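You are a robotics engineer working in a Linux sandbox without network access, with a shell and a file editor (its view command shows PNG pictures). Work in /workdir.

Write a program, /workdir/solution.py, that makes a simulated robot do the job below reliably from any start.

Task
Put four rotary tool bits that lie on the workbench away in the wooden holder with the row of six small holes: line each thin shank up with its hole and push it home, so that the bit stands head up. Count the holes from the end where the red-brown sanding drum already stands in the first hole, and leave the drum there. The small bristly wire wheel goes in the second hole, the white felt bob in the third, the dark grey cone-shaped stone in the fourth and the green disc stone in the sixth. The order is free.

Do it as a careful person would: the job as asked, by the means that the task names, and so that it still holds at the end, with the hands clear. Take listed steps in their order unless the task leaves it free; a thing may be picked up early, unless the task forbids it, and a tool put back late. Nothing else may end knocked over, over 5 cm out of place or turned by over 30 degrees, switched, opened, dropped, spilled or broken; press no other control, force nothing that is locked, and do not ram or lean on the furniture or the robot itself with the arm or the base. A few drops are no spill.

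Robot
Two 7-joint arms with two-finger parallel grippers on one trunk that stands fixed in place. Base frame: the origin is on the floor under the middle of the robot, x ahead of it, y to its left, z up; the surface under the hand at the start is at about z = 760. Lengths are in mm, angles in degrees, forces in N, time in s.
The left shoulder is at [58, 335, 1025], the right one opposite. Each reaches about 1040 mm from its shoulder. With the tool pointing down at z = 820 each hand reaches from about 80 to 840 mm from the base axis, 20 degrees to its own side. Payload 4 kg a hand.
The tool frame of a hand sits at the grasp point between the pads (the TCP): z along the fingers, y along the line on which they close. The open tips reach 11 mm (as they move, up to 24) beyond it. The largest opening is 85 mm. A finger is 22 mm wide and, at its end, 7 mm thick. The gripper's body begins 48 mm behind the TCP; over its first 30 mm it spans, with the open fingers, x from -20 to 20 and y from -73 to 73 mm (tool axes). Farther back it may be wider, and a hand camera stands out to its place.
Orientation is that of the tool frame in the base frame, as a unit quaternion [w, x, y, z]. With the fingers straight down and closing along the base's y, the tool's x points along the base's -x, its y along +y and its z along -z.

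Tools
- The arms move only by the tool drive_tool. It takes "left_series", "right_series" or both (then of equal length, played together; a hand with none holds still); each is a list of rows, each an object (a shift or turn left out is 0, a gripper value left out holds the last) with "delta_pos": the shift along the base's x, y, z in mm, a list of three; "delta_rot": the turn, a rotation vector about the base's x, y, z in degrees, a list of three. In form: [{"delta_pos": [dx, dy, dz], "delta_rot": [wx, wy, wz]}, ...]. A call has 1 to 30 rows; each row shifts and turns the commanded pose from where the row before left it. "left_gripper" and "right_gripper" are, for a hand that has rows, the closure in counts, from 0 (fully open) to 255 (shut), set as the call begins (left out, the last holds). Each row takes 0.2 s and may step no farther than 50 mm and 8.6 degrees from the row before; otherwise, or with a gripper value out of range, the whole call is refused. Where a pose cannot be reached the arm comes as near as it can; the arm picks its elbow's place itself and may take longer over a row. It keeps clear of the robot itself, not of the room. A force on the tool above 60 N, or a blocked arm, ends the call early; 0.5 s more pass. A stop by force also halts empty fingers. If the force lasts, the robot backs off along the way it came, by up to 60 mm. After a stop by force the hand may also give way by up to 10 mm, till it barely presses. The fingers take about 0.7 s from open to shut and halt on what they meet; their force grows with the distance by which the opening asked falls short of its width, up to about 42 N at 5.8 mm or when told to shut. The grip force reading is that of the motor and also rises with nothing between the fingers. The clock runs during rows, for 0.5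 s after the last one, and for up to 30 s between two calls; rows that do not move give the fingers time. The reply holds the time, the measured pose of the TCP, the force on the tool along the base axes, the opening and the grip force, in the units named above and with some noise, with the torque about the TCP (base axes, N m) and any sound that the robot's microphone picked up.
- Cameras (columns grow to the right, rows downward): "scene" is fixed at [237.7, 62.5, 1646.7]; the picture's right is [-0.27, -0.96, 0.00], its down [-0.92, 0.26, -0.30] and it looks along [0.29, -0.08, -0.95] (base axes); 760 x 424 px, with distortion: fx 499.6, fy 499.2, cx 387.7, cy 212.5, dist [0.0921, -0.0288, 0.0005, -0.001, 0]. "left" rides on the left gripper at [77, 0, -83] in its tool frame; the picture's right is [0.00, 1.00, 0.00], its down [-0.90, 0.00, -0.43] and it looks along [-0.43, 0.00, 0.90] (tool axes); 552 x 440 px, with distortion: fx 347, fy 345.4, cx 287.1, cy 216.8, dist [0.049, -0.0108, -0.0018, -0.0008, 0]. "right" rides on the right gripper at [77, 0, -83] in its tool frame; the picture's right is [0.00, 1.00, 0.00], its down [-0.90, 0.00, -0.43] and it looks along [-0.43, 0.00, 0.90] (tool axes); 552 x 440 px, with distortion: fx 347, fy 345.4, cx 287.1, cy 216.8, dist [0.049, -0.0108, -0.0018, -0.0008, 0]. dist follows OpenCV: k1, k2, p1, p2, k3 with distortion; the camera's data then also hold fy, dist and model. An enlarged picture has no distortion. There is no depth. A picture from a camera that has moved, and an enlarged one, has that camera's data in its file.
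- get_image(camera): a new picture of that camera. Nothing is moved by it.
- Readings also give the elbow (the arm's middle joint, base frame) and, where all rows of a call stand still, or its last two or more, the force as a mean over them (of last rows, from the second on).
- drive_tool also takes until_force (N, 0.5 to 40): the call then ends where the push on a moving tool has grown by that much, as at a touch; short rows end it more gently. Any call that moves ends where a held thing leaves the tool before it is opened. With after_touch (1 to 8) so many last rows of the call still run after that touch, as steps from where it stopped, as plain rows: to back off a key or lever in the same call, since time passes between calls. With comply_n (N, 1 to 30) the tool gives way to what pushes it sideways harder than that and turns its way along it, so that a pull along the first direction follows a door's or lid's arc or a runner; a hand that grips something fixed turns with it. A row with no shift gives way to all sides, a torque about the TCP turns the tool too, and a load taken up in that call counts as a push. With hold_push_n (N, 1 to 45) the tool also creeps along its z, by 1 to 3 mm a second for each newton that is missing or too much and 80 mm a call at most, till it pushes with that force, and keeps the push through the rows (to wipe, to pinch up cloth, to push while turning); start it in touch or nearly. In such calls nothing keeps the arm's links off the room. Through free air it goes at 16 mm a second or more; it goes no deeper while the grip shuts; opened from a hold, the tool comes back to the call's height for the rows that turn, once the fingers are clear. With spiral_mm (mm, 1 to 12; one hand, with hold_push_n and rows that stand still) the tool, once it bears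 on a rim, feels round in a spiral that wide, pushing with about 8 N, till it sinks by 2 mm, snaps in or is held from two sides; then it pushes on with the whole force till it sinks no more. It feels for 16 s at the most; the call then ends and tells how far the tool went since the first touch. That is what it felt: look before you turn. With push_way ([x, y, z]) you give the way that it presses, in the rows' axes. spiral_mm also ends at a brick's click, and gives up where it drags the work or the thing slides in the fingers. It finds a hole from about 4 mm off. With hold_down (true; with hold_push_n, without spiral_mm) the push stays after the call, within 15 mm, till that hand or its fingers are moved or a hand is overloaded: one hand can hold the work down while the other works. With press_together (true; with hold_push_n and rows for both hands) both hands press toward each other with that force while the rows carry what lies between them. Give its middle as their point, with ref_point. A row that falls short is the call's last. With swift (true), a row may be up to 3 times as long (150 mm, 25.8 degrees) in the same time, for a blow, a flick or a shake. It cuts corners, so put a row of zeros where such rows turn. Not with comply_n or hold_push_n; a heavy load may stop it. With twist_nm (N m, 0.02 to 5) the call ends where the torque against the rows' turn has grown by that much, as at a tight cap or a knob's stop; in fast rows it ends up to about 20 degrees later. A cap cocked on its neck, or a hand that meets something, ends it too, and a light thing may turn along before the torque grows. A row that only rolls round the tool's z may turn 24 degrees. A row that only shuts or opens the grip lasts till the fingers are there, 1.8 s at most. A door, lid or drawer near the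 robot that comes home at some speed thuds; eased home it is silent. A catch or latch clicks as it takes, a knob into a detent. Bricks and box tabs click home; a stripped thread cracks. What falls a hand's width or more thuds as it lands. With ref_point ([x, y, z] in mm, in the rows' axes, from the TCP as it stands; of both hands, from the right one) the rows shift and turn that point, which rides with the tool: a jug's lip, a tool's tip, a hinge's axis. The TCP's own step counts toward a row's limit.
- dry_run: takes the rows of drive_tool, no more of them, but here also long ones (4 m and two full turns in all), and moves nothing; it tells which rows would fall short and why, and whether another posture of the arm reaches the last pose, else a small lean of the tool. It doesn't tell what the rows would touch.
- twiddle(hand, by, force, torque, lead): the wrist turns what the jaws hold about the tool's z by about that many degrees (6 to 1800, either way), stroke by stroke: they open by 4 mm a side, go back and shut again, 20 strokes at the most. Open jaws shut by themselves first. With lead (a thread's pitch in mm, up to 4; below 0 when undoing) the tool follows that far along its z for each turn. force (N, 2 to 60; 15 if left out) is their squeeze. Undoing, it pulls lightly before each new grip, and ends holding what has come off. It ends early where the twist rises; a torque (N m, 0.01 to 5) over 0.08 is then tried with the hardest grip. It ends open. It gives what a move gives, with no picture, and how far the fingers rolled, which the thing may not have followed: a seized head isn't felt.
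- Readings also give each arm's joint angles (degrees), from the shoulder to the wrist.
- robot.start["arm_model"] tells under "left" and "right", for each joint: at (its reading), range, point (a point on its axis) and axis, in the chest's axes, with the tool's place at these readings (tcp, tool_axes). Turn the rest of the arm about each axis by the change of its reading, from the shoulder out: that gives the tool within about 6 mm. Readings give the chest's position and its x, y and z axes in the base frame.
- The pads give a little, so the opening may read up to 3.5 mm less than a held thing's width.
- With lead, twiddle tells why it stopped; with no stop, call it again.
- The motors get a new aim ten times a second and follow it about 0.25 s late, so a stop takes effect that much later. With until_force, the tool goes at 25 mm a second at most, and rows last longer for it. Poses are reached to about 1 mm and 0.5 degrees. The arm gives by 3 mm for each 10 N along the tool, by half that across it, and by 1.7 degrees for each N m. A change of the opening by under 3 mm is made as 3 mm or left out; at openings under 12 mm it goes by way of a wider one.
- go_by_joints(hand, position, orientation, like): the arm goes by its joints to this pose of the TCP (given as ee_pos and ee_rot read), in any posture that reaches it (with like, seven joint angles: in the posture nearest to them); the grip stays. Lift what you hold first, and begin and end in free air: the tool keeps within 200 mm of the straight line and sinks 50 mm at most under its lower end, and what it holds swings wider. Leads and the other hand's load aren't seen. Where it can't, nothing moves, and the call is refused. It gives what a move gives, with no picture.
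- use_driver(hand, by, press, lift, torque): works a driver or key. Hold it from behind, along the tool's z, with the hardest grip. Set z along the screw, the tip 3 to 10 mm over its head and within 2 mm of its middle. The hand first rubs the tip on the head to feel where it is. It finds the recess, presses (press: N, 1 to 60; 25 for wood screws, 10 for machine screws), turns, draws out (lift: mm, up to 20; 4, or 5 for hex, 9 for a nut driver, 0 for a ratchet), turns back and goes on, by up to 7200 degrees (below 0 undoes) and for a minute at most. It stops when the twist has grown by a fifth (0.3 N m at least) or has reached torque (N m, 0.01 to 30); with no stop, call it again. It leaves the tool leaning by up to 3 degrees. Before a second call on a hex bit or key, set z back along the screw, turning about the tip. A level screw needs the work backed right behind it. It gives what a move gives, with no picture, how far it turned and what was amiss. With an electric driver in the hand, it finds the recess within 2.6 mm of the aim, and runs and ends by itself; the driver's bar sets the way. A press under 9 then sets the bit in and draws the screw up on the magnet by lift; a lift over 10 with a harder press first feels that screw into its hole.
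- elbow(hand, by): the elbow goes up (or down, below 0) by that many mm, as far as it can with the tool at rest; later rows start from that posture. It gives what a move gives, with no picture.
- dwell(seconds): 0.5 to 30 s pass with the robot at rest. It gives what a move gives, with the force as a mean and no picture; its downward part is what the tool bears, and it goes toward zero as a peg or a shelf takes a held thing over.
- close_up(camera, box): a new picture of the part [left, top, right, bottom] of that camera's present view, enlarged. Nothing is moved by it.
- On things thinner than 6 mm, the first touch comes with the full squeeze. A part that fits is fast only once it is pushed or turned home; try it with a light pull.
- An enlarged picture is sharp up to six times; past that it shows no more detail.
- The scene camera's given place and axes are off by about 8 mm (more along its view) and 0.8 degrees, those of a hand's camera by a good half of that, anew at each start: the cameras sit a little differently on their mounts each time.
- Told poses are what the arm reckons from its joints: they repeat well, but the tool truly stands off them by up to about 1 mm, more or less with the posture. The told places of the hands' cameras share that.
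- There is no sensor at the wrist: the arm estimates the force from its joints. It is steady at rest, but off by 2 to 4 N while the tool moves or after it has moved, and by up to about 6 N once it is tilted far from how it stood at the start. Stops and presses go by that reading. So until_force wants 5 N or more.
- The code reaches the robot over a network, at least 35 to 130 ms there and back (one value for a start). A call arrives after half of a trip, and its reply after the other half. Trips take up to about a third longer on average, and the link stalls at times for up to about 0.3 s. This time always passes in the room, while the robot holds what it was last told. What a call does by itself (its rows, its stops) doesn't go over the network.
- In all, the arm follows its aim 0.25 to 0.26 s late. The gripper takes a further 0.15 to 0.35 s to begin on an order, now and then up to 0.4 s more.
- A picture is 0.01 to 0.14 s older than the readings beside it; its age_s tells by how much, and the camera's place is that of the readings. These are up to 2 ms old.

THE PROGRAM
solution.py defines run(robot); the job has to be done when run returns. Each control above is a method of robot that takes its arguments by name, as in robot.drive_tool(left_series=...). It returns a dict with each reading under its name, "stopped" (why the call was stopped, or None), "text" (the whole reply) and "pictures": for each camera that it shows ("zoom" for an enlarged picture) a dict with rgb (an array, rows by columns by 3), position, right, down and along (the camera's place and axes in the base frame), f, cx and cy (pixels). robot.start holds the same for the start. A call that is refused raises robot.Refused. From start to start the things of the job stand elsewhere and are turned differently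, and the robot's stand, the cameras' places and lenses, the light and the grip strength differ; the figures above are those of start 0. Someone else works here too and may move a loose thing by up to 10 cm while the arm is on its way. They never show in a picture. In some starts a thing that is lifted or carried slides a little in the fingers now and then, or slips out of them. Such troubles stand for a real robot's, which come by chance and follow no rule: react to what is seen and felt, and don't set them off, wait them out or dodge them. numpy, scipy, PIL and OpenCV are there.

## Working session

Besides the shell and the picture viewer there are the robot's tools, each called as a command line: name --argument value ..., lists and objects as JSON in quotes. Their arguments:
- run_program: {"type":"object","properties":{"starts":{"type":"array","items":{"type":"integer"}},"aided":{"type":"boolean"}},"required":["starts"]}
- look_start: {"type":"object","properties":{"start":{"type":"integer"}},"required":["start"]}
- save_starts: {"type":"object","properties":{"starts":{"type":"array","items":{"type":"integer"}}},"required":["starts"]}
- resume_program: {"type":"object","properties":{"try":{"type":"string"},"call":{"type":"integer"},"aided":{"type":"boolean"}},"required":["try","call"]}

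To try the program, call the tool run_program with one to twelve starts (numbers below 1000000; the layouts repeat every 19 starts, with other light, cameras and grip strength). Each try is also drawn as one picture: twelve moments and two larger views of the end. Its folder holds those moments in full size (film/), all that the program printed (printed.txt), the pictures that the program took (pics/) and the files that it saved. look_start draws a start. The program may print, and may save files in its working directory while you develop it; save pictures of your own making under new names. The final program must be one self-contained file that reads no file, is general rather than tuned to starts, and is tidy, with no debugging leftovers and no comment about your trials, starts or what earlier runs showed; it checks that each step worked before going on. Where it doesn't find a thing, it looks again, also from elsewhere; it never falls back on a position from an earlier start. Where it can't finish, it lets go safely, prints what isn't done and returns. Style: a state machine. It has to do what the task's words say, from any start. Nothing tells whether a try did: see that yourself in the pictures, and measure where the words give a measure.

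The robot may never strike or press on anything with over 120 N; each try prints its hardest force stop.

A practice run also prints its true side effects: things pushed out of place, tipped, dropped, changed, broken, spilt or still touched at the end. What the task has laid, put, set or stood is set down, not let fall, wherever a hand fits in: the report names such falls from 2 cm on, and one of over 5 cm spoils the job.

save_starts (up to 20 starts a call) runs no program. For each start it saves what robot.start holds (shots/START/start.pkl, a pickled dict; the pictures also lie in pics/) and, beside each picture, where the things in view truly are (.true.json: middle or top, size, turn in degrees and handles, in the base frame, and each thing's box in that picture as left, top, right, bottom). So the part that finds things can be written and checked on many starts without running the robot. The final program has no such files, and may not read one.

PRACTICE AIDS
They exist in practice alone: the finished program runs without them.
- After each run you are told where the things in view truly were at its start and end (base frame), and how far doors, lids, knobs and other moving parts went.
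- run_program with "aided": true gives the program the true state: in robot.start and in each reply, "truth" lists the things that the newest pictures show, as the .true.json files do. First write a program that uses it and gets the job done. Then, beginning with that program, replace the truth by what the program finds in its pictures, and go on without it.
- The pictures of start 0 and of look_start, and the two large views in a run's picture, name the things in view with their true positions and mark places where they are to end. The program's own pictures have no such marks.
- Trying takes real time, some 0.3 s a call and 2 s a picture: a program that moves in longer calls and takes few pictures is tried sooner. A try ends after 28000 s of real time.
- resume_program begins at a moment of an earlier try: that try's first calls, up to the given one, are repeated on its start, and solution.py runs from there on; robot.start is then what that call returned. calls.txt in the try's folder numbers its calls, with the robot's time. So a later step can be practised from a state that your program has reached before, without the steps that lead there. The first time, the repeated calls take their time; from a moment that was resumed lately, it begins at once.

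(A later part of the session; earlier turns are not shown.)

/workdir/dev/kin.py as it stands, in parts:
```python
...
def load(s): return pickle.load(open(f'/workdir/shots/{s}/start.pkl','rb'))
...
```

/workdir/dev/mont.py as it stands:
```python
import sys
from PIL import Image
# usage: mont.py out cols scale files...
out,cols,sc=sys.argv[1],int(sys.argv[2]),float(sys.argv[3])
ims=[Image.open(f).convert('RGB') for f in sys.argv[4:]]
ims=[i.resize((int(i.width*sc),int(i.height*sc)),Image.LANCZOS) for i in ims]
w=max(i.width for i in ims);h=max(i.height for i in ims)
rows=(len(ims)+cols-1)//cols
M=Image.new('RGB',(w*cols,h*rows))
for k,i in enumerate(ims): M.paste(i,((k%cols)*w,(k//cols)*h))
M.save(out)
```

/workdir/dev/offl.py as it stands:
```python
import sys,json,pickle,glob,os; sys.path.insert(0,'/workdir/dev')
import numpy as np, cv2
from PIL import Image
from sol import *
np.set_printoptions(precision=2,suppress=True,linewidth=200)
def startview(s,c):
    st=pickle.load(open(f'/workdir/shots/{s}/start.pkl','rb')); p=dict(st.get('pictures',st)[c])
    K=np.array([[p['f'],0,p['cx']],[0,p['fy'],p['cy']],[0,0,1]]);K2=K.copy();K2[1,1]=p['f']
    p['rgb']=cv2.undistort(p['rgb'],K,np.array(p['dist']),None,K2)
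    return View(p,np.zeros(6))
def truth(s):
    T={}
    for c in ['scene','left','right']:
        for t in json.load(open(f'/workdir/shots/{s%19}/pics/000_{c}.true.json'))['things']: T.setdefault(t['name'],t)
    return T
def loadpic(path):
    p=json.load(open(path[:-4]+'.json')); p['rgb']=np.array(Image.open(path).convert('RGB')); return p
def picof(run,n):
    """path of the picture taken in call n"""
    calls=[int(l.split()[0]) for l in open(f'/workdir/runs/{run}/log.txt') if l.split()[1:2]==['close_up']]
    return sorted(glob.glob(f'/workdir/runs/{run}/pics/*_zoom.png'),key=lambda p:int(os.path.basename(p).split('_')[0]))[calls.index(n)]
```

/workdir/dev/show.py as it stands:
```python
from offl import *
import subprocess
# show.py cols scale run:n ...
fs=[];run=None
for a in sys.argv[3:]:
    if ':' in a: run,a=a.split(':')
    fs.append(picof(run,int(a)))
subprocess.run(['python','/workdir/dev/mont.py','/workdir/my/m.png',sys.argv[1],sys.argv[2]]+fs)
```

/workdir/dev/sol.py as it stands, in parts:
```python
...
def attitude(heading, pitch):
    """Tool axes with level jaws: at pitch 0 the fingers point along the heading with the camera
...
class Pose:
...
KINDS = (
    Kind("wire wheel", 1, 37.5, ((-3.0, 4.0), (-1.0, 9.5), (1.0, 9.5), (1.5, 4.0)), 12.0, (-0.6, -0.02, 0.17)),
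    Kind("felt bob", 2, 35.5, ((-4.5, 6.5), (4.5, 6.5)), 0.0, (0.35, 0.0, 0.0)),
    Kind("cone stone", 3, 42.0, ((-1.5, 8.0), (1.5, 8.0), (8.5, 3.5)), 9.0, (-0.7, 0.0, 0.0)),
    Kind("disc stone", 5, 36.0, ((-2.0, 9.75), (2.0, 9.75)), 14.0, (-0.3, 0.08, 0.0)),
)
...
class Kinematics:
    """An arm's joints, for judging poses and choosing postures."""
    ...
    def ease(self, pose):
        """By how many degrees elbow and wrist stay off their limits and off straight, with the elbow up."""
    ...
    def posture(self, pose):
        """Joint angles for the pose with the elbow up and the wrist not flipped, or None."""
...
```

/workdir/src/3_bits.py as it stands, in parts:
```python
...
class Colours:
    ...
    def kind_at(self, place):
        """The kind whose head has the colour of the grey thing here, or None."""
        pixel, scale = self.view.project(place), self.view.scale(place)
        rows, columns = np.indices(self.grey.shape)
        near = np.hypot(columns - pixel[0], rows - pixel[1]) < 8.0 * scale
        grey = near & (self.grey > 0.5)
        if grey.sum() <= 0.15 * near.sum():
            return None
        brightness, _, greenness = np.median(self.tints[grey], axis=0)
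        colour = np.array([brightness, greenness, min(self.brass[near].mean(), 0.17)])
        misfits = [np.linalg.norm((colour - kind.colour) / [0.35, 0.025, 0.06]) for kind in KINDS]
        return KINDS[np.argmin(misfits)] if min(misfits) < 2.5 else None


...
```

```bash
cd /workdir; python dev/show.py 3 0.7 019_start3:59 017_start2:438 019_start9:294 297 305 017_start4:549; sed -n 44,75p runs/019_start3/log.txt | cut -c1-170
```

```text
56 t70.4 drive l 14 {} [259.4 -38.1 995.2] [ 0. 52.] gap 85.1 F [0.4 1.2 1.2] J [ -74  -18 -153  110   38   54 -104]  
57 close_up {'camera': 'left', 'box': [0, 0, 552, 440]}
58 close_up {'camera': 'left', 'box': [187, 8, 316, 111]}
  fit cone stone 1 [512.5   -1.27 779.01] az -1 el 27 ['0.87 0.61']
59 close_up {'camera': 'left', 'box': [294, 0, 421, 102]}
  fit felt bob 1 [ 520.9  -116.48  776.25] az -175 el -36 ['-0.04 0.80']
60 close_up {'camera': 'left', 'box': [177, 181, 323, 297]}
61 close_up {'camera': 'left', 'box': [297, 0, 423, 100]}
  fit disc stone 1 [ 557.25 -117.98  778.9 ] az 17 el 62 ['0.90 0.82']
62 close_up {'camera': 'left', 'box': [85, 49, 218, 156]}
  fit felt bob 1 [461.86  98.77 779.45] az -88 el -9 ['0.89 0.53']
63 close_up {'camera': 'left', 'box': [16, 178, 162, 294]}
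64 close_up {'camera': 'left', 'box': [405, 207, 552, 325]}
66 t76.9 drive l 14 {} [ 429.4  430.2 1010.7] [-20.  75.] gap 85.1 F [ 0.4  0.6 -1.5] J [ -82   46 -105  109   48   73  -13]  
68 t81.7 drive r 20 {} [261.  283.1 987.9] [-0. 52.] gap 85.1 F [ 0.2 -0.1 -0.4] J [ -91  -47 -176   57   36   76  -95]  
69 close_up {'camera': 'right', 'box': [0, 0, 552, 440]}
70 close_up {'camera': 'right', 'box': [171, 142, 314, 256]}
  fit wire wheel 1 [358.5  326.12 779.93] az 70 el -79 ['0.90 0.28']
== find wire wheel 
72 t84.0 drive r 5 {} [262.6 272.7 885.1] [30. 52.] gap 85.1 F [-0.5  1.5  0.1] J [ -92  -41 -173   91   50   33  -93]  
73 t85.1 drive r 3 {} [262.9 273.2 859.2] [30. 51.] gap 85.1 F [-0.7 -0.3 -0.7] J [ -90  -44 -169   92   52   30  -96]  
74 close_up {'camera': 'right', 'box': [0, 0, 552, 440]}
75 close_up {'camera': 'right', 'box': [171, 31, 395, 210]}
  fit wire wheel 1 [361.55 328.4  780.07] az 5 el -60 ['0.88 0.38']
76 t86.8 drive r 2 {} [262.8 272.8 884.9] [30. 51.] gap 85.1 F [-0.4 -0.6 -2.2] J [ -90  -42 -169   92   48   32  -91]  
78 t91.5 drive r 20 {} [ 430.6 -430.3 1009.9] [20. 75.] gap 85.1 F [-0.8  2.1  1.3] J [-150  -13 -111  109  -29   61   70]  
80 t93.7 drive l 8 {} [304.1 430.  885.9] [-60.  47.] gap 85.1 F [ 0.6 -0.9  0.3] J [-106   94 -112  129   54   74   36]  
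81 t94.8 drive l 3 {} [303.7 429.9 856.3] [-60.  47.] gap 85.1 F [-0.8  0.6  1.4] J [-107   97 -108  130   59   74   37]  
82 close_up {'camera': 'left', 'box': [174, 34, 400, 214]}
  fit wire wheel 2 [352.73 323.65 797.43] az -53 el 87 ['0.89 0.02', '0.90 0.03']
== take wire wheel 
83 t98.6 drive l 2 {} [304.6 430.  885.3] [-60.  47.] gap 85.1 F [-0.2  0.7 -0.9] J [-106   94 -112  129   55   74   35]  
```

View /workdir/my/m.png

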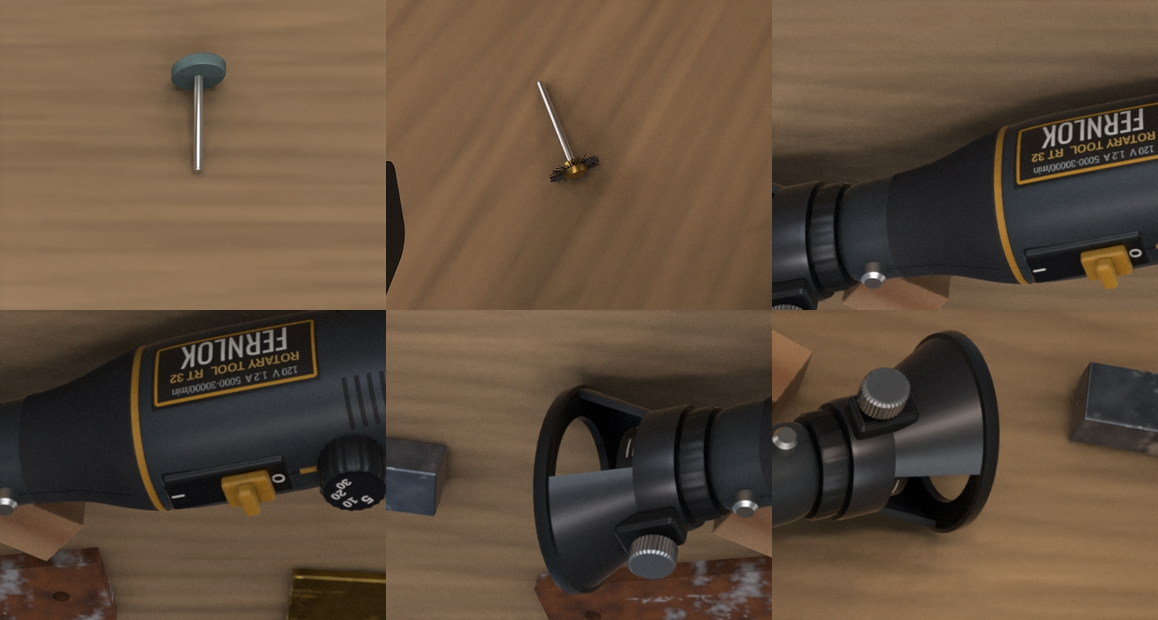

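```bash
cd /workdir; sed -i 's/if grey.sum() <= 0.15 \* near.sum():/if grey.sum() <= 0.08 * near.sum():/' src/3_bits.py; grep -n "^==\|^##\|left the tool\|SOUND" runs/019_start9/log.txt | head -50; awk 'NR>=150 && NR<=235' runs/019_start9/log.txt | cut -c1-190
```

```text
1:== prepare  
57:== find wire wheel 
70:== take wire wheel 
83:== carry wire wheel 
94:== line_up wire wheel 
100:== push_home wire wheel tip [-0.54 -0.7  11.4 ]
106:== let_go wire wheel tip [  1.36  -0.78 -16.01]
114:== find wire wheel 
123:## the wire wheel stands in hole 2
124:== find felt bob 
135:== take felt bob 
151:== carry felt bob 
156:## carry: go_by_joints was refused: it found no way there; nothing moved
157:== recover felt bob 
158:== replan felt bob 
159:159 t229.3 drive r 17 {} [ 430.2 -408.5  920.6] [14. 77.] gap 0.0 F [-1.   1.4  0.6] J [113 -75  62 123  71  95 -47] stopped in row 16 (right hand): the held thing left the tool; the commanded pose is now the measured one 
163:## replan: the felt bob slipped out of the fingers
164:== recover felt bob 
170:== find felt bob 
186:== take felt bob 
198:== carry felt bob 
206:== line_up felt bob 
217:== push_home felt bob tip [ 0.14  0.2  10.7 ]
221:== let_go felt bob tip [  0.65   0.09 -13.52]
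228:== find felt bob 
236:## the felt bob stands in hole 3
237:== find cone stone 
245:== take cone stone 
257:== carry cone stone 
265:== line_up cone stone 
271:== push_home cone stone tip [-0.06  0.15 10.59]
276:== let_go cone stone tip [ -0.56   0.05 -17.81]
283:== find cone stone 
340:## the cone stone stands in hole 4
341:== find disc stone 
349:== take disc stone 
361:== carry disc stone 
369:== line_up disc stone 
375:== push_home disc stone tip [-0.61 -0.92 11.53]
380:== let_go disc stone tip [ -0.16   0.63 -18.36]
387:== find disc stone 
395:## the disc stone stands in hole 6
396:== inspect disc stone 
404:== find cone stone 
414:## the cone stone stands in hole 4
415:== inspect cone stone 
423:== find cone stone 
434:## the cone stone stands in hole 4
435:== inspect cone stone 
441:== find cone stone 
152 t222.2 drive r 5 {} [420.7  46.4 820.5] [-89. 115.] gap 11.6 F [-0.6 -0.3 -2.1] J [ 173  -57  115  108   58   34 -172]  
== carry felt bob 
153 t223.4 drive r 3 {} [420.4  46.1 885.7] [-89. 115.] gap 11.6 F [-0.1 -0.4 -2.2] J [ 170  -53  107  105   50   42 -168]  
154 dry right hand would fall short: row 1, 2, 3, 4, 5, 6, 7, 8, 9, 10, 11, 12 (row 1: joint 1, 7 at its end (1 is at the shoulder); short by 3.0 mm and 6.0 degrees; another posture of the a
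155 dry right hand would fall short: row 1, 2, 3, 4, 5, 6, 7, 8, 9, 10, 11, 12, 13, 14, 15, 16 (row 1: joint 1, 7 at its end (1 is at the shoulder); short by 3.0 mm and 6.0 degrees; another 
156 t225.4 drive r 6 {} [ 420.9   45.9 1010.4] [-89. 115.] gap 11.6 F [-2.   0.6 -2. ] J [ 166  -46   94   94   39   60 -163]  
## carry: go_by_joints was refused: it found no way there; nothing moved
== recover felt bob 
== replan felt bob 
159 t229.3 drive r 17 {} [ 430.2 -408.5  920.6] [14. 77.] gap 0.0 F [-1.   1.4  0.6] J [113 -75  62 123  71  95 -47] stopped in row 16 (right hand): the held thing left the tool; the command
160 t230.6 drive r 4 {} [ 430.  -408.3 1010.7] [14. 77.] gap 0.0 F [-0.7  0.7 -1.6] J [112 -66  54 112  62 100 -42]  
161 t240.2 go_by r 0 {'hand': 'right'} [ 430.2 -430.2 1009.8] [20. 75.] gap 0.0 F [0.7 2.7 0.5] J [-86  26 -86 109  24  57  13]  
162 t241.8 drive r 5 {} [ 428.9 -429.7  915. ] [20. 75.] gap 0.0 F [-1.5  0.8 -0.1] J [-75  30 -70 120  33  40   6]  
## replan: the felt bob slipped out of the fingers
== recover felt bob 
163 t243.6 drive r 1 {'right_gripper': 0} [ 429.8 -429.5  914.9] [20. 75.] gap 85.3 F [-1.2  1.4 -0.9] J [-74  30 -70 120  34  40   6]  
165 t245.1 drive r 4 {} [ 429.9 -429.1 1010.1] [20. 75.] gap 85.3 F [-2.2 -0.1  1.1] J [-86  26 -86 109  24  57  14]  
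167 t247.9 drive l 11 {} [482.   72.2 937.7] [-20.  78.] gap 85.3 F [-1.2  1.2 -2. ] J [ 20  25 -18  99  15  46 -25]  
168 close_up {'camera': 'left', 'box': [0, 0, 552, 440]}
  holder Holder(first_hole=array([539.5 , 130.03, 782.81]), direction=-89.90951014739873) [0.67, 0.61]
== find felt bob 
170 t251.1 drive l 11 {} [ 429.7  430.6 1010. ] [-20.  75.] gap 85.3 F [ 1.  -0.2 -1.5] J [-31   5  -8 110 -12  54  49]  
172 t252.9 drive r 5 {} [ 352.9 -495.4  980.7] [40. 51.] gap 85.3 F [-1.6  0.7 -0.3] J [-116   59 -102  118   31   55   46]  
173 close_up {'camera': 'right', 'box': [0, 0, 552, 440]}
174 close_up {'camera': 'right', 'box': [213, 209, 369, 334]}
  fit felt bob 1 [ 376.92 -485.64  780.62] az -71 el -78 ['0.42 0.90']
175 close_up {'camera': 'right', 'box': [240, 39, 379, 149]}
  fit felt bob 1 [ 523.41 -382.08  780.81] az 115 el 10 ['0.88 0.68']
177 t256.2 drive r 5 {} [ 451.7 -464.5  884.6] [50. 52.] gap 85.3 F [-2.7 -1.5 -0.1] J [-91  65 -83 114  41  44  47]  
178 t257.2 drive r 2 {} [ 451.4 -464.6  866.6] [50. 52.] gap 85.3 F [-2.6 -0.4  1.2] J [-91  67 -82 115  45  43  46]  
179 close_up {'camera': 'right', 'box': [154, 17, 420, 229]}
  fit felt bob 1 [ 525.57 -381.77  781.73] az 115 el 15 ['0.83 0.64']
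180 t258.6 drive r 1 {} [ 451.8 -464.   886. ] [50. 52.] gap 85.3 F [-1.7  0.4 -0.1] J [-91  66 -84 114  42  44  46]  
182 t262.3 drive r 15 {} [ 485.3 -349.6  884.9] [140.  85.] gap 85.3 F [-1.8 -1.6  0.4] J [-47  60 -85  99  57  81  92]  
183 close_up {'camera': 'right', 'box': [178, 195, 396, 369]}
  fit felt bob 2 [ 530.79 -376.95  768.64] az 110 el 3 ['0.86 0.69', '0.87 0.61']
== take felt bob 
185 t266.2 drive r 6 {} [ 529.4 -373.3  885.1] [110. 110.] gap 85.3 F [-0.4 -0.7 -2.4] J [-32  50 -69 102  68  78  51]  
186 t267.2 drive r 2 {} [ 528.5 -374.3  868.1] [110. 110.] gap 85.3 F [-0.4  1.1 -0.4] J [-32  51 -67 103  70  76  49]  
187 close_up {'camera': 'right', 'box': [163, 42, 408, 237]}
  offset [ 0.66  1.11 -0.  ] 0.86 0.51
188 t268.9 drive r 1 {'right_gripper': 180} [ 528.8 -373.1  868.2] [110. 110.] gap 24.8 F [-0.3  0.6 -2. ] J [-32  51 -67 103  70  76  49]  
189 t270.1 drive r 3 {} [ 530.1 -372.5  833.2] [110. 110.] gap 24.8 F [ 0.9  1.4 -0.2] J [-30  55 -65 105  74  74  46]  
190 t272.9 drive r 11 {'until_force': 6.0} [ 530.3 -373.   793.7] [110. 110.] gap 24.8 F [-1.8  0.3 -1.3] J [-29  58 -61 106  78  71  42]  
191 t275.5 drive r 10 {'until_force': 6.0} [ 530.3 -372.8  786. ] [110. 110.] gap 24.8 F [ 0.3 -0.3  2.7] J [-28  59 -60 106  79  71  41]  
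192 t276.5 drive r 2 {} [ 530.1 -372.8  788. ] [110. 110.] gap 24.8 F [-2.6  0.8 -2.3] J [-28  59 -60 106  79  71  41]  
193 t277.7 drive r 1 {'right_gripper': 255} [ 530.1 -372.8  788. ] [110. 110.] gap 11.6 F [-2.6  0.8 -2.3] J [-28  59 -60 106  79  71  41]  
194 t279.2 drive r 5 {} [ 530.1 -373.1  817.3] [110. 110.] gap 11.6 F [-2.4 -0.1 -2.7] J [-30  56 -63 105  75  73  44]  
== carry felt bob 
195 t280.4 drive r 3 {} [ 529.6 -372.7  885.5] [110. 110.] gap 11.6 F [-1.3  0.1 -3. ] J [-32  50 -69 102  68  78  51]  
197 t283.9 drive r 13 {} [550.3  48.3 885.2] [120.  20.] gap 11.2 F [-2.  -2.3 -0.2] J [-11  97 -95  55  29  77  85]  
199 t287.5 drive l 14 {} [597.  288.6 920.5] [ 60. 119.] gap 85.3 F [ 2.2  1.9 -1.1] J [ -7  50   4  59 -25  91 -46]  
200 t289.4 drive l 7 {} [596.5 168.7 860.4] [ 60. 120.] gap 85.3 F [ 1.1 -0.3 -2.1] J [  3  53   2  65 -28  78 -52]  
201 close_up {'camera': 'left', 'box': [233, 221, 340, 306]}
202 t292.3 drive r 11 {'until_force': 6.0} [549.9  48.5 832.3] [120.  20.] gap 11.2 F [-1.4 -2.3  0.9] J [-10 101 -93  54  30  76  89]  
203 t293.3 drive r 2 {} [550.2  48.2 833. ] [120.  20.] gap 11.2 F [-1.3 -2.2  1. ] J [-10 101 -93  54  30  76  89]  
== line_up felt bob 
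204 close_up {'camera': 'left', 'box': [225, 246, 347, 344]}
206 t296.4 drive l 9 {} [480.4 162.7 879.8] [120. 130.] gap 85.3 F [ 0.  -1.2 -0.9] J [-11  27 -12 128 -85  29 -41]  
207 close_up {'camera': 'left', 'box': [228, 182, 347, 277]}
  seen dhead [-0.06  0.24  0.02] dtip [-1.5   2.35  0.11] tip [-1.35  2.61 11.52] tilt 4.2 plain [0.71, 0.56]
208 t297.8 drive r 2 {} [550.9  48.3 834.3] [120.  24.] gap 11.2 F [-2.8 -1.3 -0.3] J [-10  98 -92  55  31  75  87]  
209 close_up {'camera': 'left', 'box': [228, 181, 347, 277]}
211 t300.9 drive l 9 {} [595.6 168.9 860.2] [ 60. 119.] gap 85.3 F [0.7 0.2 0.6] J [  4  53   2  66 -28  78 -52]  
212 close_up {'camera': 'left', 'box': [227, 248, 350, 346]}
  seen dhead [ 0.01 -0.   -0.  ] dtip [0.   0.15 0.  ] tip [ 0.96  0.49 11.39] tilt 0.5 plain [0.47, 0.68]
213 t302.3 drive r 2 {} [549.8  48.5 833.9] [120.  25.] gap 11.2 F [-1.8 -0.4  1. ] J [-10  98 -91  56  32  75  87]  
== push_home felt bob tip [ 0.14  0.2  10.7 ]
214 t307.0 drive r 22 {'until_force': 6.0} [550.2  48.2 809.7] [120.  24.] gap 11.2 F [-0.8 -0.6  1. ] J [-10 100 -92  55  34  75  88] stopped in row 21 (right hand): the force on the tool c
215 t309.0 drive r 7 {'until_force': 12.0} [550.6  47.9 809.4] [120.  24.] gap 11.2 F [-2.2 -2.2  9.7] J [-10 100 -92  54  33  75  89]  
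216 t309.8 drive r 1 {} [550.3  48.2 809.6] [120.  24.] gap 11.2 F [ 0.1 -2.1  2.9] J [-10 100 -92  55  33  75  88]  
== let_go felt bob tip [  0.65   0.09 -13.52]
217 t311.0 drive r 1 {'right_gripper': 180} [550.5  48.3 808.7] [120.  24.] gap 25.2 F [-2.4 -1.7  1.3] J [-10 100 -92  54  33  75  89]  
218 t312.6 drive r 5 {} [549.8  48.7 839.4] [120.  24.] gap 25.2 F [-1.4 -0.5 -2.1] J [-11  98 -92  56  32  75  86]  
219 t314.4 drive l 6 {} [596.2 289.1 920.9] [ 60. 119.] gap 85.3 F [ 1.  -0.6 -0.2] J [ -7  50   3  60 -25  90 -46]  
221 t318.0 drive l 14 {} [ 429.6  429.3 1010.9] [-20.  75.] gap 85.3 F [ 2.  -1.8 -2.2] J [-35   5 -12 110 -12  54  49]  
222 t319.0 drive r 2 {} [550.1  48.4 884.9] [120.  24.] gap 25.2 F [-1.1  0.1 -1.3] J [-11  94 -92  57  30  76  83]  
223 t320.6 drive r 1 {'right_gripper': 0} [549.9  48.6 885.2] [120.  24.] gap 85.3 F [-1.6 -0.7 -1.3] J [-11  94 -93  57  30  76  84]  
== find felt bob 
225 t323.0 drive r 9 {} [511.1  98.5 906.1] [130.  81.] gap 85.3 F [-2.5 -1.8 -3.4] J [ 17  65 -70  55  51  86  63]  
226 close_up {'camera': 'right', 'box': [0, 0, 552, 440]}
227 close_up {'camera': 'right', 'box': [175, 195, 396, 371]}
  fit felt bob 1 [538.51  65.94 802.37] az 126 el 78 ['0.92 0.71']
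229 t326.6 drive r 11 {} [519.6  58.2 939.4] [-161.  111.] gap 85.3 F [-0.6 -1.3 -2.2] J [  8  56 -77  85  75  75 108]  
230 close_up {'camera': 'right', 'box': [175, 36, 399, 216]}
  fit felt bob 2 [539.25  65.07 800.06] az 180 el 88 ['0.92 0.16', '0.91 0.14']
```

```bash
cd /workdir/dev; cat t7.py; cat > t12.py <<'EOF'
from offl import *
st=pickle.load(open('/workdir/shots/0/start.pkl','rb'))
k=Kinematics(st,'left'); print(k.limits.T, k.upper_arm,k.forearm,k.hand)
for x,y,z,h,p in ((430,430,1010,-20,75),(480,450,1010,-20,75),(520,450,1010,-10,80),(500,480,1010,0,85),(560,470,1010,0,80),(500,500,1010,-20,85)):
    pose=Pose(np.array([x,y,z],float),attitude(h,p)); print(x,y,z,h,p,k.posture(pose),k.ease(pose))
EOF
python t12.py
```

```text
from offl import *
import time
class R: pass
def setup(s):
    st=pickle.load(open(f'/workdir/shots/{s}/start.pkl','rb')); r=R(); r.start=st
    L=Link(r); arms=[Arm(L,k) for k in('left','right')]; T=truth(s); hx,hy,_=T['bit holder']['centre']
    B=Bench(); B.holder=Holder(np.array([hx,hy+80,782.]),-90.)
    W,F,C,D=KINDS
    B.loose={W:Bit(W,np.array(T['wire brush wheel']['centre'][:2]+[797.5]),UP),F:lying(F,np.array([hx-120,hy+4,760.]),-90),C:lying(C,np.array([hx-68,hy-100,760.]),0),D:lying(D,np.array([hx-25,hy-220,760.]),0)}
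    return arms,B
if __name__=='__main__':
  for s in range(19):
    arms,B=setup(s)
    for k in KINDS:
        t0=time.time(); G=grips(arms,B,B.loose[k]); P=seating_plan(arms,B,G)
        if P is None: print(s,k.name,'NO PLAN',len(G)); 
        else:
            g,h,V=P; w=other(arms,g.arm); home=holding(g.held,seated(k,B.holder).head,h)
            print(s,k.name,g.arm.side,np.round(heading_and_pitch(g.pose.axes)),g.held.head,'ins',np.round(heading_and_pitch(home.axes)),'room %.1f'%clearance(home,g.opening,B.solids(k)),[(np.round(heading_and_pitch(v.axes)).tolist(),round(w.kinematics.ease(v)),round(w.kinematics.ease(v.shifted(w.aside)))) for v in V],'%.1fs'%(time.time()-t0))
        del B.loose[k]; B.filled.append(k)
[[-175. -126. -175.    2. -175. -117. -175.]
 [ 175.  126.  175.  145.  175.  117.  175.]] 420.78147685424995 314.4802757104998 309.50032310162135
430 430 1010 -20 75 [-86.4   27.14 -87.46 108.81  25.61  57.44  11.05] 34.00820892406412
480 450 1010 -20 75 [-74.23  30.16 -76.24 100.42  27.22  59.43  12.2 ] 34.73648963978641
520 450 1010 -10 80 [-49.96  25.16 -47.36  90.88  17.3   62.59  10.16] 37.39685361497237
500 480 1010 0 85 [-24.43  20.01  -6.    89.12   0.48  66.25  18.69] 40.122376341078414
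560 470 1010 0 80 [-21.51  23.82  -5.87  84.    -0.48  62.69  16.51] 38.36682125216284
500 500 1010 -20 85 [-32.72  22.12 -13.29  86.56   1.84  68.05  39.92] 41.04136512951602
```

```bash
cd /workdir/dev; cat > t13.py <<'EOF'
from offl import *
import re
K={k.name:k for k in KINDS}; out={}
for d in sorted(glob.glob('/workdir/runs/01[79]*')):
    L=open(d+'/log.txt').read().split('\n'); z=None
    for l in L:
        m=re.search(r'cal \d+ \(Holder\(first_hole=array\(\[(.*?)\]',l)
        if m: z=float(m.group(1).split(',')[2])
        w=l.split()
        if l.startswith('  fit') and w[3]=='2':
            pos=[float(x) for x in re.search(r'\[(.*?)\]',l).group(1).split()]; k=K[' '.join(w[1:3])]; el=int(re.search(r'el (-?\d+)',l).group(1))
            if pos[2]>795 and pos[0]>500 and el>60: out.setdefault(k.name,{}).setdefault(d[-10:]+' z%.1f'%z,[]).append((round(pos[2]-z-k.seated_height,1),el))
for k,v in out.items():
    print(k)
    for r,x in v.items(): print('   ',r,x[:6])
EOF
python t13.py; sed -n 283,340p ../runs/019_start9/log.txt | grep -v " drive " | cut -c1-150 | head -24
```

```text
felt bob
    017_start1 z782.4 [(-0.2, 80), (-1.0, 78), (-0.2, 78), (0.3, 81), (7.9, 72)]
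    017_start2 z782.8 [(-0.9, 84), (0.0, 84)]
    017_start3 z782.9 [(0.6, 85)]
    017_start4 z782.5 [(-0.7, 81), (0.7, 78)]
    019_start3 z782.0 [(0.6, 85)]
    019_start5 z782.1 [(-0.5, 88)]
    019_start6 z782.0 [(-1.2, 89)]
    019_start7 z782.2 [(1.0, 89)]
    019_start8 z781.6 [(1.5, 80)]
    019_start9 z782.8 [(-1.2, 88)]
cone stone
    017_start1 z782.4 [(0.5, 80), (0.6, 84), (0.3, 81), (1.1, 84), (0.3, 83), (1.1, 81)]
    017_start2 z782.8 [(-0.1, 84), (0.1, 85)]
    017_start3 z782.9 [(0.1, 82), (1.1, 83)]
    017_start4 z782.5 [(1.1, 84), (0.9, 84)]
    019_start3 z782.0 [(0.8, 87)]
    019_start5 z782.1 [(0.9, 87)]
    019_start6 z782.0 [(0.5, 84), (0.8, 84), (0.5, 84), (0.3, 85), (0.5, 85), (-0.1, 83)]
    019_start7 z782.2 [(1.4, 87)]
    019_start8 z781.6 [(3.6, 89), (1.6, 86)]
    019_start9 z782.8 [(1.1, 88), (2.9, 88), (2.5, 89), (2.5, 89), (2.9, 88), (3.1, 88)]
disc stone
    017_start1 z782.4 [(-0.8, 85), (-1.1, 90), (-0.2, 88), (-0.3, 87), (-0.2, 89), (-0.2, 86)]
    017_start2 z782.8 [(0.9, 88), (0.0, 90)]
    017_start3 z782.9 [(0.2, 87)]
    017_start4 z782.5 [(0.1, 84), (-1.0, 86)]
    019_start3 z782.0 [(-0.3, 88)]
    019_start5 z782.1 [(0.2, 87)]
    019_start6 z782.0 [(-1.1, 86)]
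    019_start7 z782.2 [(0.3, 88)]
    019_start8 z781.6 [(-1.4, 88)]
    019_start9 z782.8 [(-1.5, 85)]
== find cone stone 
276 close_up {'camera': 'right', 'box': [0, 0, 552, 440]}
277 close_up {'camera': 'right', 'box': [178, 195, 396, 368]}
278 close_up {'camera': 'right', 'box': [354, 191, 552, 349]}
  fit cone stone 1 [654.97 126.   780.89] az -61 el 17 ['0.11 1.00']
279 close_up {'camera': 'right', 'box': [347, 152, 552, 316]}
  fit cone stone 1 [646.29 130.71 786.56] az -58 el 16 ['0.12 1.00']
280 close_up {'camera': 'right', 'box': [347, 152, 552, 315]}
  fit cone stone 1 [645.44 134.2  784.33] az -54 el 13 ['0.11 1.00']
281 close_up {'camera': 'right', 'box': [335, 80, 552, 254]}
  fit cone stone 1 [606.21 179.01 780.51] az -62 el -1 ['0.14 0.99']
282 close_up {'camera': 'right', 'box': [326, 32, 552, 212]}
  fit cone stone 1 [591.43 204.89 781.12] az 123 el 3 ['0.15 0.99']
285 close_up {'camera': 'right', 'box': [0, 0, 552, 440]}
286 close_up {'camera': 'right', 'box': [114, 195, 238, 294]}
287 close_up {'camera': 'right', 'box': [292, 257, 413, 353]}
  fit cone stone 1 [543.76  34.67 803.34] az -53 el -32 ['0.71 0.46']
288 close_up {'camera': 'right', 'box': [119, 219, 238, 314]}
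289 close_up {'camera': 'right', 'box': [263, 328, 362, 407]}
  fit cone stone 1 [679.87   6.26 785.02] az -69 el -33 ['0.22 0.97']
290 close_up {'camera': 'right', 'box': [233, 334, 331, 412]}
291 close_up {'camera': 'right', 'box': [352, 315, 454, 396]}
  fit cone stone 1 [651.71 119.45 780.76] az 118 el -10 ['0.12 1.00']
292 close_up {'camera': 'right', 'box': [300, 336, 398, 414]}
```

```bash
cd /workdir/dev; python - <<'EOF'
from offl import *
for s in (0,3):
    T=truth(s)
    for n,t in T.items(): print(s,n,{k:v for k,v in t.items() if k not in('name','box')})
EOF
ls ../runs/019_start9 ; tail -30 ../runs/019_start9/printed.txt | cut -c1-200
```

```text
0 wire brush wheel {'centre': [463.0, 25.0, 779.0], 'size': [19.0, 19.0, 39.0], 'yaw': -126.0, 'tilt': 0, 'foot_top_z': [760.0, 799.0]}
0 bit holder second hole {'top': [640.0, 148.0, 765.0], 'size': [5.0, 5.0], 'yaw': -90.0}
0 felt polishing bob {'centre': [520.0, 120.0, 766.0], 'size': [13.0, 13.0, 40.0], 'yaw': 0.0, 'tilt': 90, 'foot_top_z': [760.0, 773.0]}
0 bit holder third hole {'top': [640.0, 116.0, 765.0], 'size': [5.0, 5.0], 'yaw': -90.0}
0 cone grinding stone {'centre': [555.0, 0.0, 765.0], 'size': [16.0, 16.0, 51.0], 'yaw': -90.0, 'tilt': 81, 'foot_top_z': [753.0, 777.0]}
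0 bit holder fourth hole {'top': [640.0, 84.0, 765.0], 'size': [5.0, 5.0], 'yaw': -90.0}
0 disc grinding stone {'centre': [598.0, -120.0, 766.0], 'size': [20.0, 19.0, 38.0], 'yaw': -90.0, 'tilt': 76, 'foot_top_z': [752.0, 779.0]}
0 bit holder sixth hole {'top': [640.0, 20.0, 765.0], 'size': [5.0, 5.0], 'yaw': -90.0}
0 sanding drum {'centre': [640.0, 180.0, 786.0], 'size': [14.0, 13.0, 43.0], 'yaw': -90.0, 'tilt': 0, 'foot_top_z': [765.0, 808.0]}
0 bit holder {'centre': [640.0, 100.0, 771.0], 'size': [210.0, 50.0, 22.0], 'yaw': -90.0, 'tilt': 0, 'foot_top_z': [760.0, 782.0]}
0 engraving burr {'centre': [529.0, -400.0, 762.0], 'size': [4.0, 4.0, 42.0], 'yaw': -90.0, 'tilt': 89, 'foot_top_z': [760.0, 764.0]}
0 wood scrap {'centre': [705.0, -220.0, 769.0], 'size': [32.0, 22.0, 19.0], 'yaw': -70.0, 'tilt': 0, 'foot_top_z': [760.0, 779.0]}
0 drill bit {'centre': [571.0, -410.0, 761.0], 'size': [3.0, 3.0, 58.0], 'yaw': -90.0, 'tilt': 90, 'foot_top_z': [760.0, 763.0]}
0 pine offcut {'centre': [710.0, -360.0, 769.0], 'size': [200.0, 89.0, 19.0], 'yaw': -87.0, 'tilt': 0, 'foot_top_z': [760.0, 779.0]}
0 pencil {'centre': [480.0, -500.0, 764.0], 'size': [172.0, 8.0, 8.0], 'yaw': -90.0, 'tilt': 0, 'foot_top_z': [760.0, 768.0]}
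0 depth guide thumb screw {'centre': [839.0, -102.0, 819.0], 'handles': [[839.0, -102.0, 819.0]], 'moves': 'turns', 'axis': [-0.01, 0.03, 1.0], 'pivot': [839.0, -103.0, 818.0], 'now': 0.0, 'shut_open': [0.0, 180.0]}
3 wire brush wheel {'centre': [353.0, 324.0, 779.0], 'size': [19.0, 19.0, 39.0], 'yaw': -56.0, 'tilt': 0, 'foot_top_z': [760.0, 799.0]}
3 bit holder second hole {'top': [590.0, 148.0, 765.0], 'size': [5.0, 5.0], 'yaw': -90.0}
3 felt polishing bob {'centre': [470.0, 120.0, 766.0], 'size': [13.0, 13.0, 40.0], 'yaw': 0.0, 'tilt': 90, 'foot_top_z': [760.0, 773.0]}
3 bit holder third hole {'top': [590.0, 116.0, 765.0], 'size': [5.0, 5.0], 'yaw': -90.0}
3 cone grinding stone {'centre': [505.0, 0.0, 765.0], 'size': [16.0, 16.0, 51.0], 'yaw': -90.0, 'tilt': 81, 'foot_top_z': [753.0, 777.0]}
3 bit holder fourth hole {'top': [590.0, 84.0, 765.0], 'size': [5.0, 5.0], 'yaw': -90.0}
3 disc grinding stone {'centre': [548.0, -120.0, 766.0], 'size': [20.0, 19.0, 38.0], 'yaw': -90.0, 'tilt': 76, 'foot_top_z': [752.0, 779.0]}
3 bit holder sixth hole {'top': [590.0, 20.0, 765.0], 'size': [5.0, 5.0], 'yaw': -90.0}
3 sanding drum {'centre': [590.0, 180.0, 786.0], 'size': [14.0, 13.0, 43.0], 'yaw': -90.0, 'tilt': 0, 'foot_top_z': [765.0, 808.0]}
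3 bit holder {'centre': [590.0, 100.0, 771.0], 'size': [210.0, 50.0, 22.0], 'yaw': -90.0, 'tilt': 0, 'foot_top_z': [760.0, 782.0]}
3 wood scrap {'centre': [655.0, -220.0, 769.0], 'size': [32.0, 22.0, 19.0], 'yaw': -70.0, 'tilt': 0, 'foot_top_z': [760.0, 779.0]}
3 rotary tool speed dial {'centre': [754.0, 39.0, 816.0], 'handles': [[754.0, 39.0, 816.0]], 'moves': 'turns', 'axis': [-0.01, 0.03, 1.0], 'pivot': [754.0, 39.0, 815.0], 'now': 120.0, 'shut_open': [0.0, 180.0]}
3 engraving burr {'centre': [479.0, -400.0, 762.0], 'size': [4.0, 4.0, 42.0], 'yaw': -90.0, 'tilt': 89, 'foot_top_z': [760.0, 764.0]}
3 rotary tool cord {'centre': [726.0, 447.0, 767.0], 'corners': [[935.0, 600.0, 819.0], [685.0, 663.0, 763.0], [653.0, 262.0, 763.0], [739.0, 98.0, 783.0]], 'top_z': 820.0}
3 drill bit {'centre': [521.0, -410.0, 761.0], 'size': [3.0, 3.0, 58.0], 'yaw': -90.0, 'tilt': 90, 'foot_top_z': [760.0, 763.0]}
3 rotary tool power switch {'centre': [762.0, 6.0, 815.0], 'moves': 'slides', 'axis': [0.24, -0.97, 0.03], 'now': 0.0, 'shut_open': [0.0, 13.0]}
calls.txt
film
film.png
log.txt
pics
printed.txt
shank.pkl
solution.py
the wire wheel stands in hole 2
carry: go_by_joints was refused: it found no way there; nothing moved
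replan: the felt bob slipped out of the fingers
the felt bob stands in hole 3
the cone stone stands in hole 4
the disc stone stands in hole 6
the cone stone stands in hole 4
the cone stone stands in hole 4
the cone stone stands in hole 4
the cone stone stands in hole 4
the cone stone stands in hole 4
the cone stone stands in hole 4
the cone stone stands in hole 4
the cone stone stands in hole 4
```

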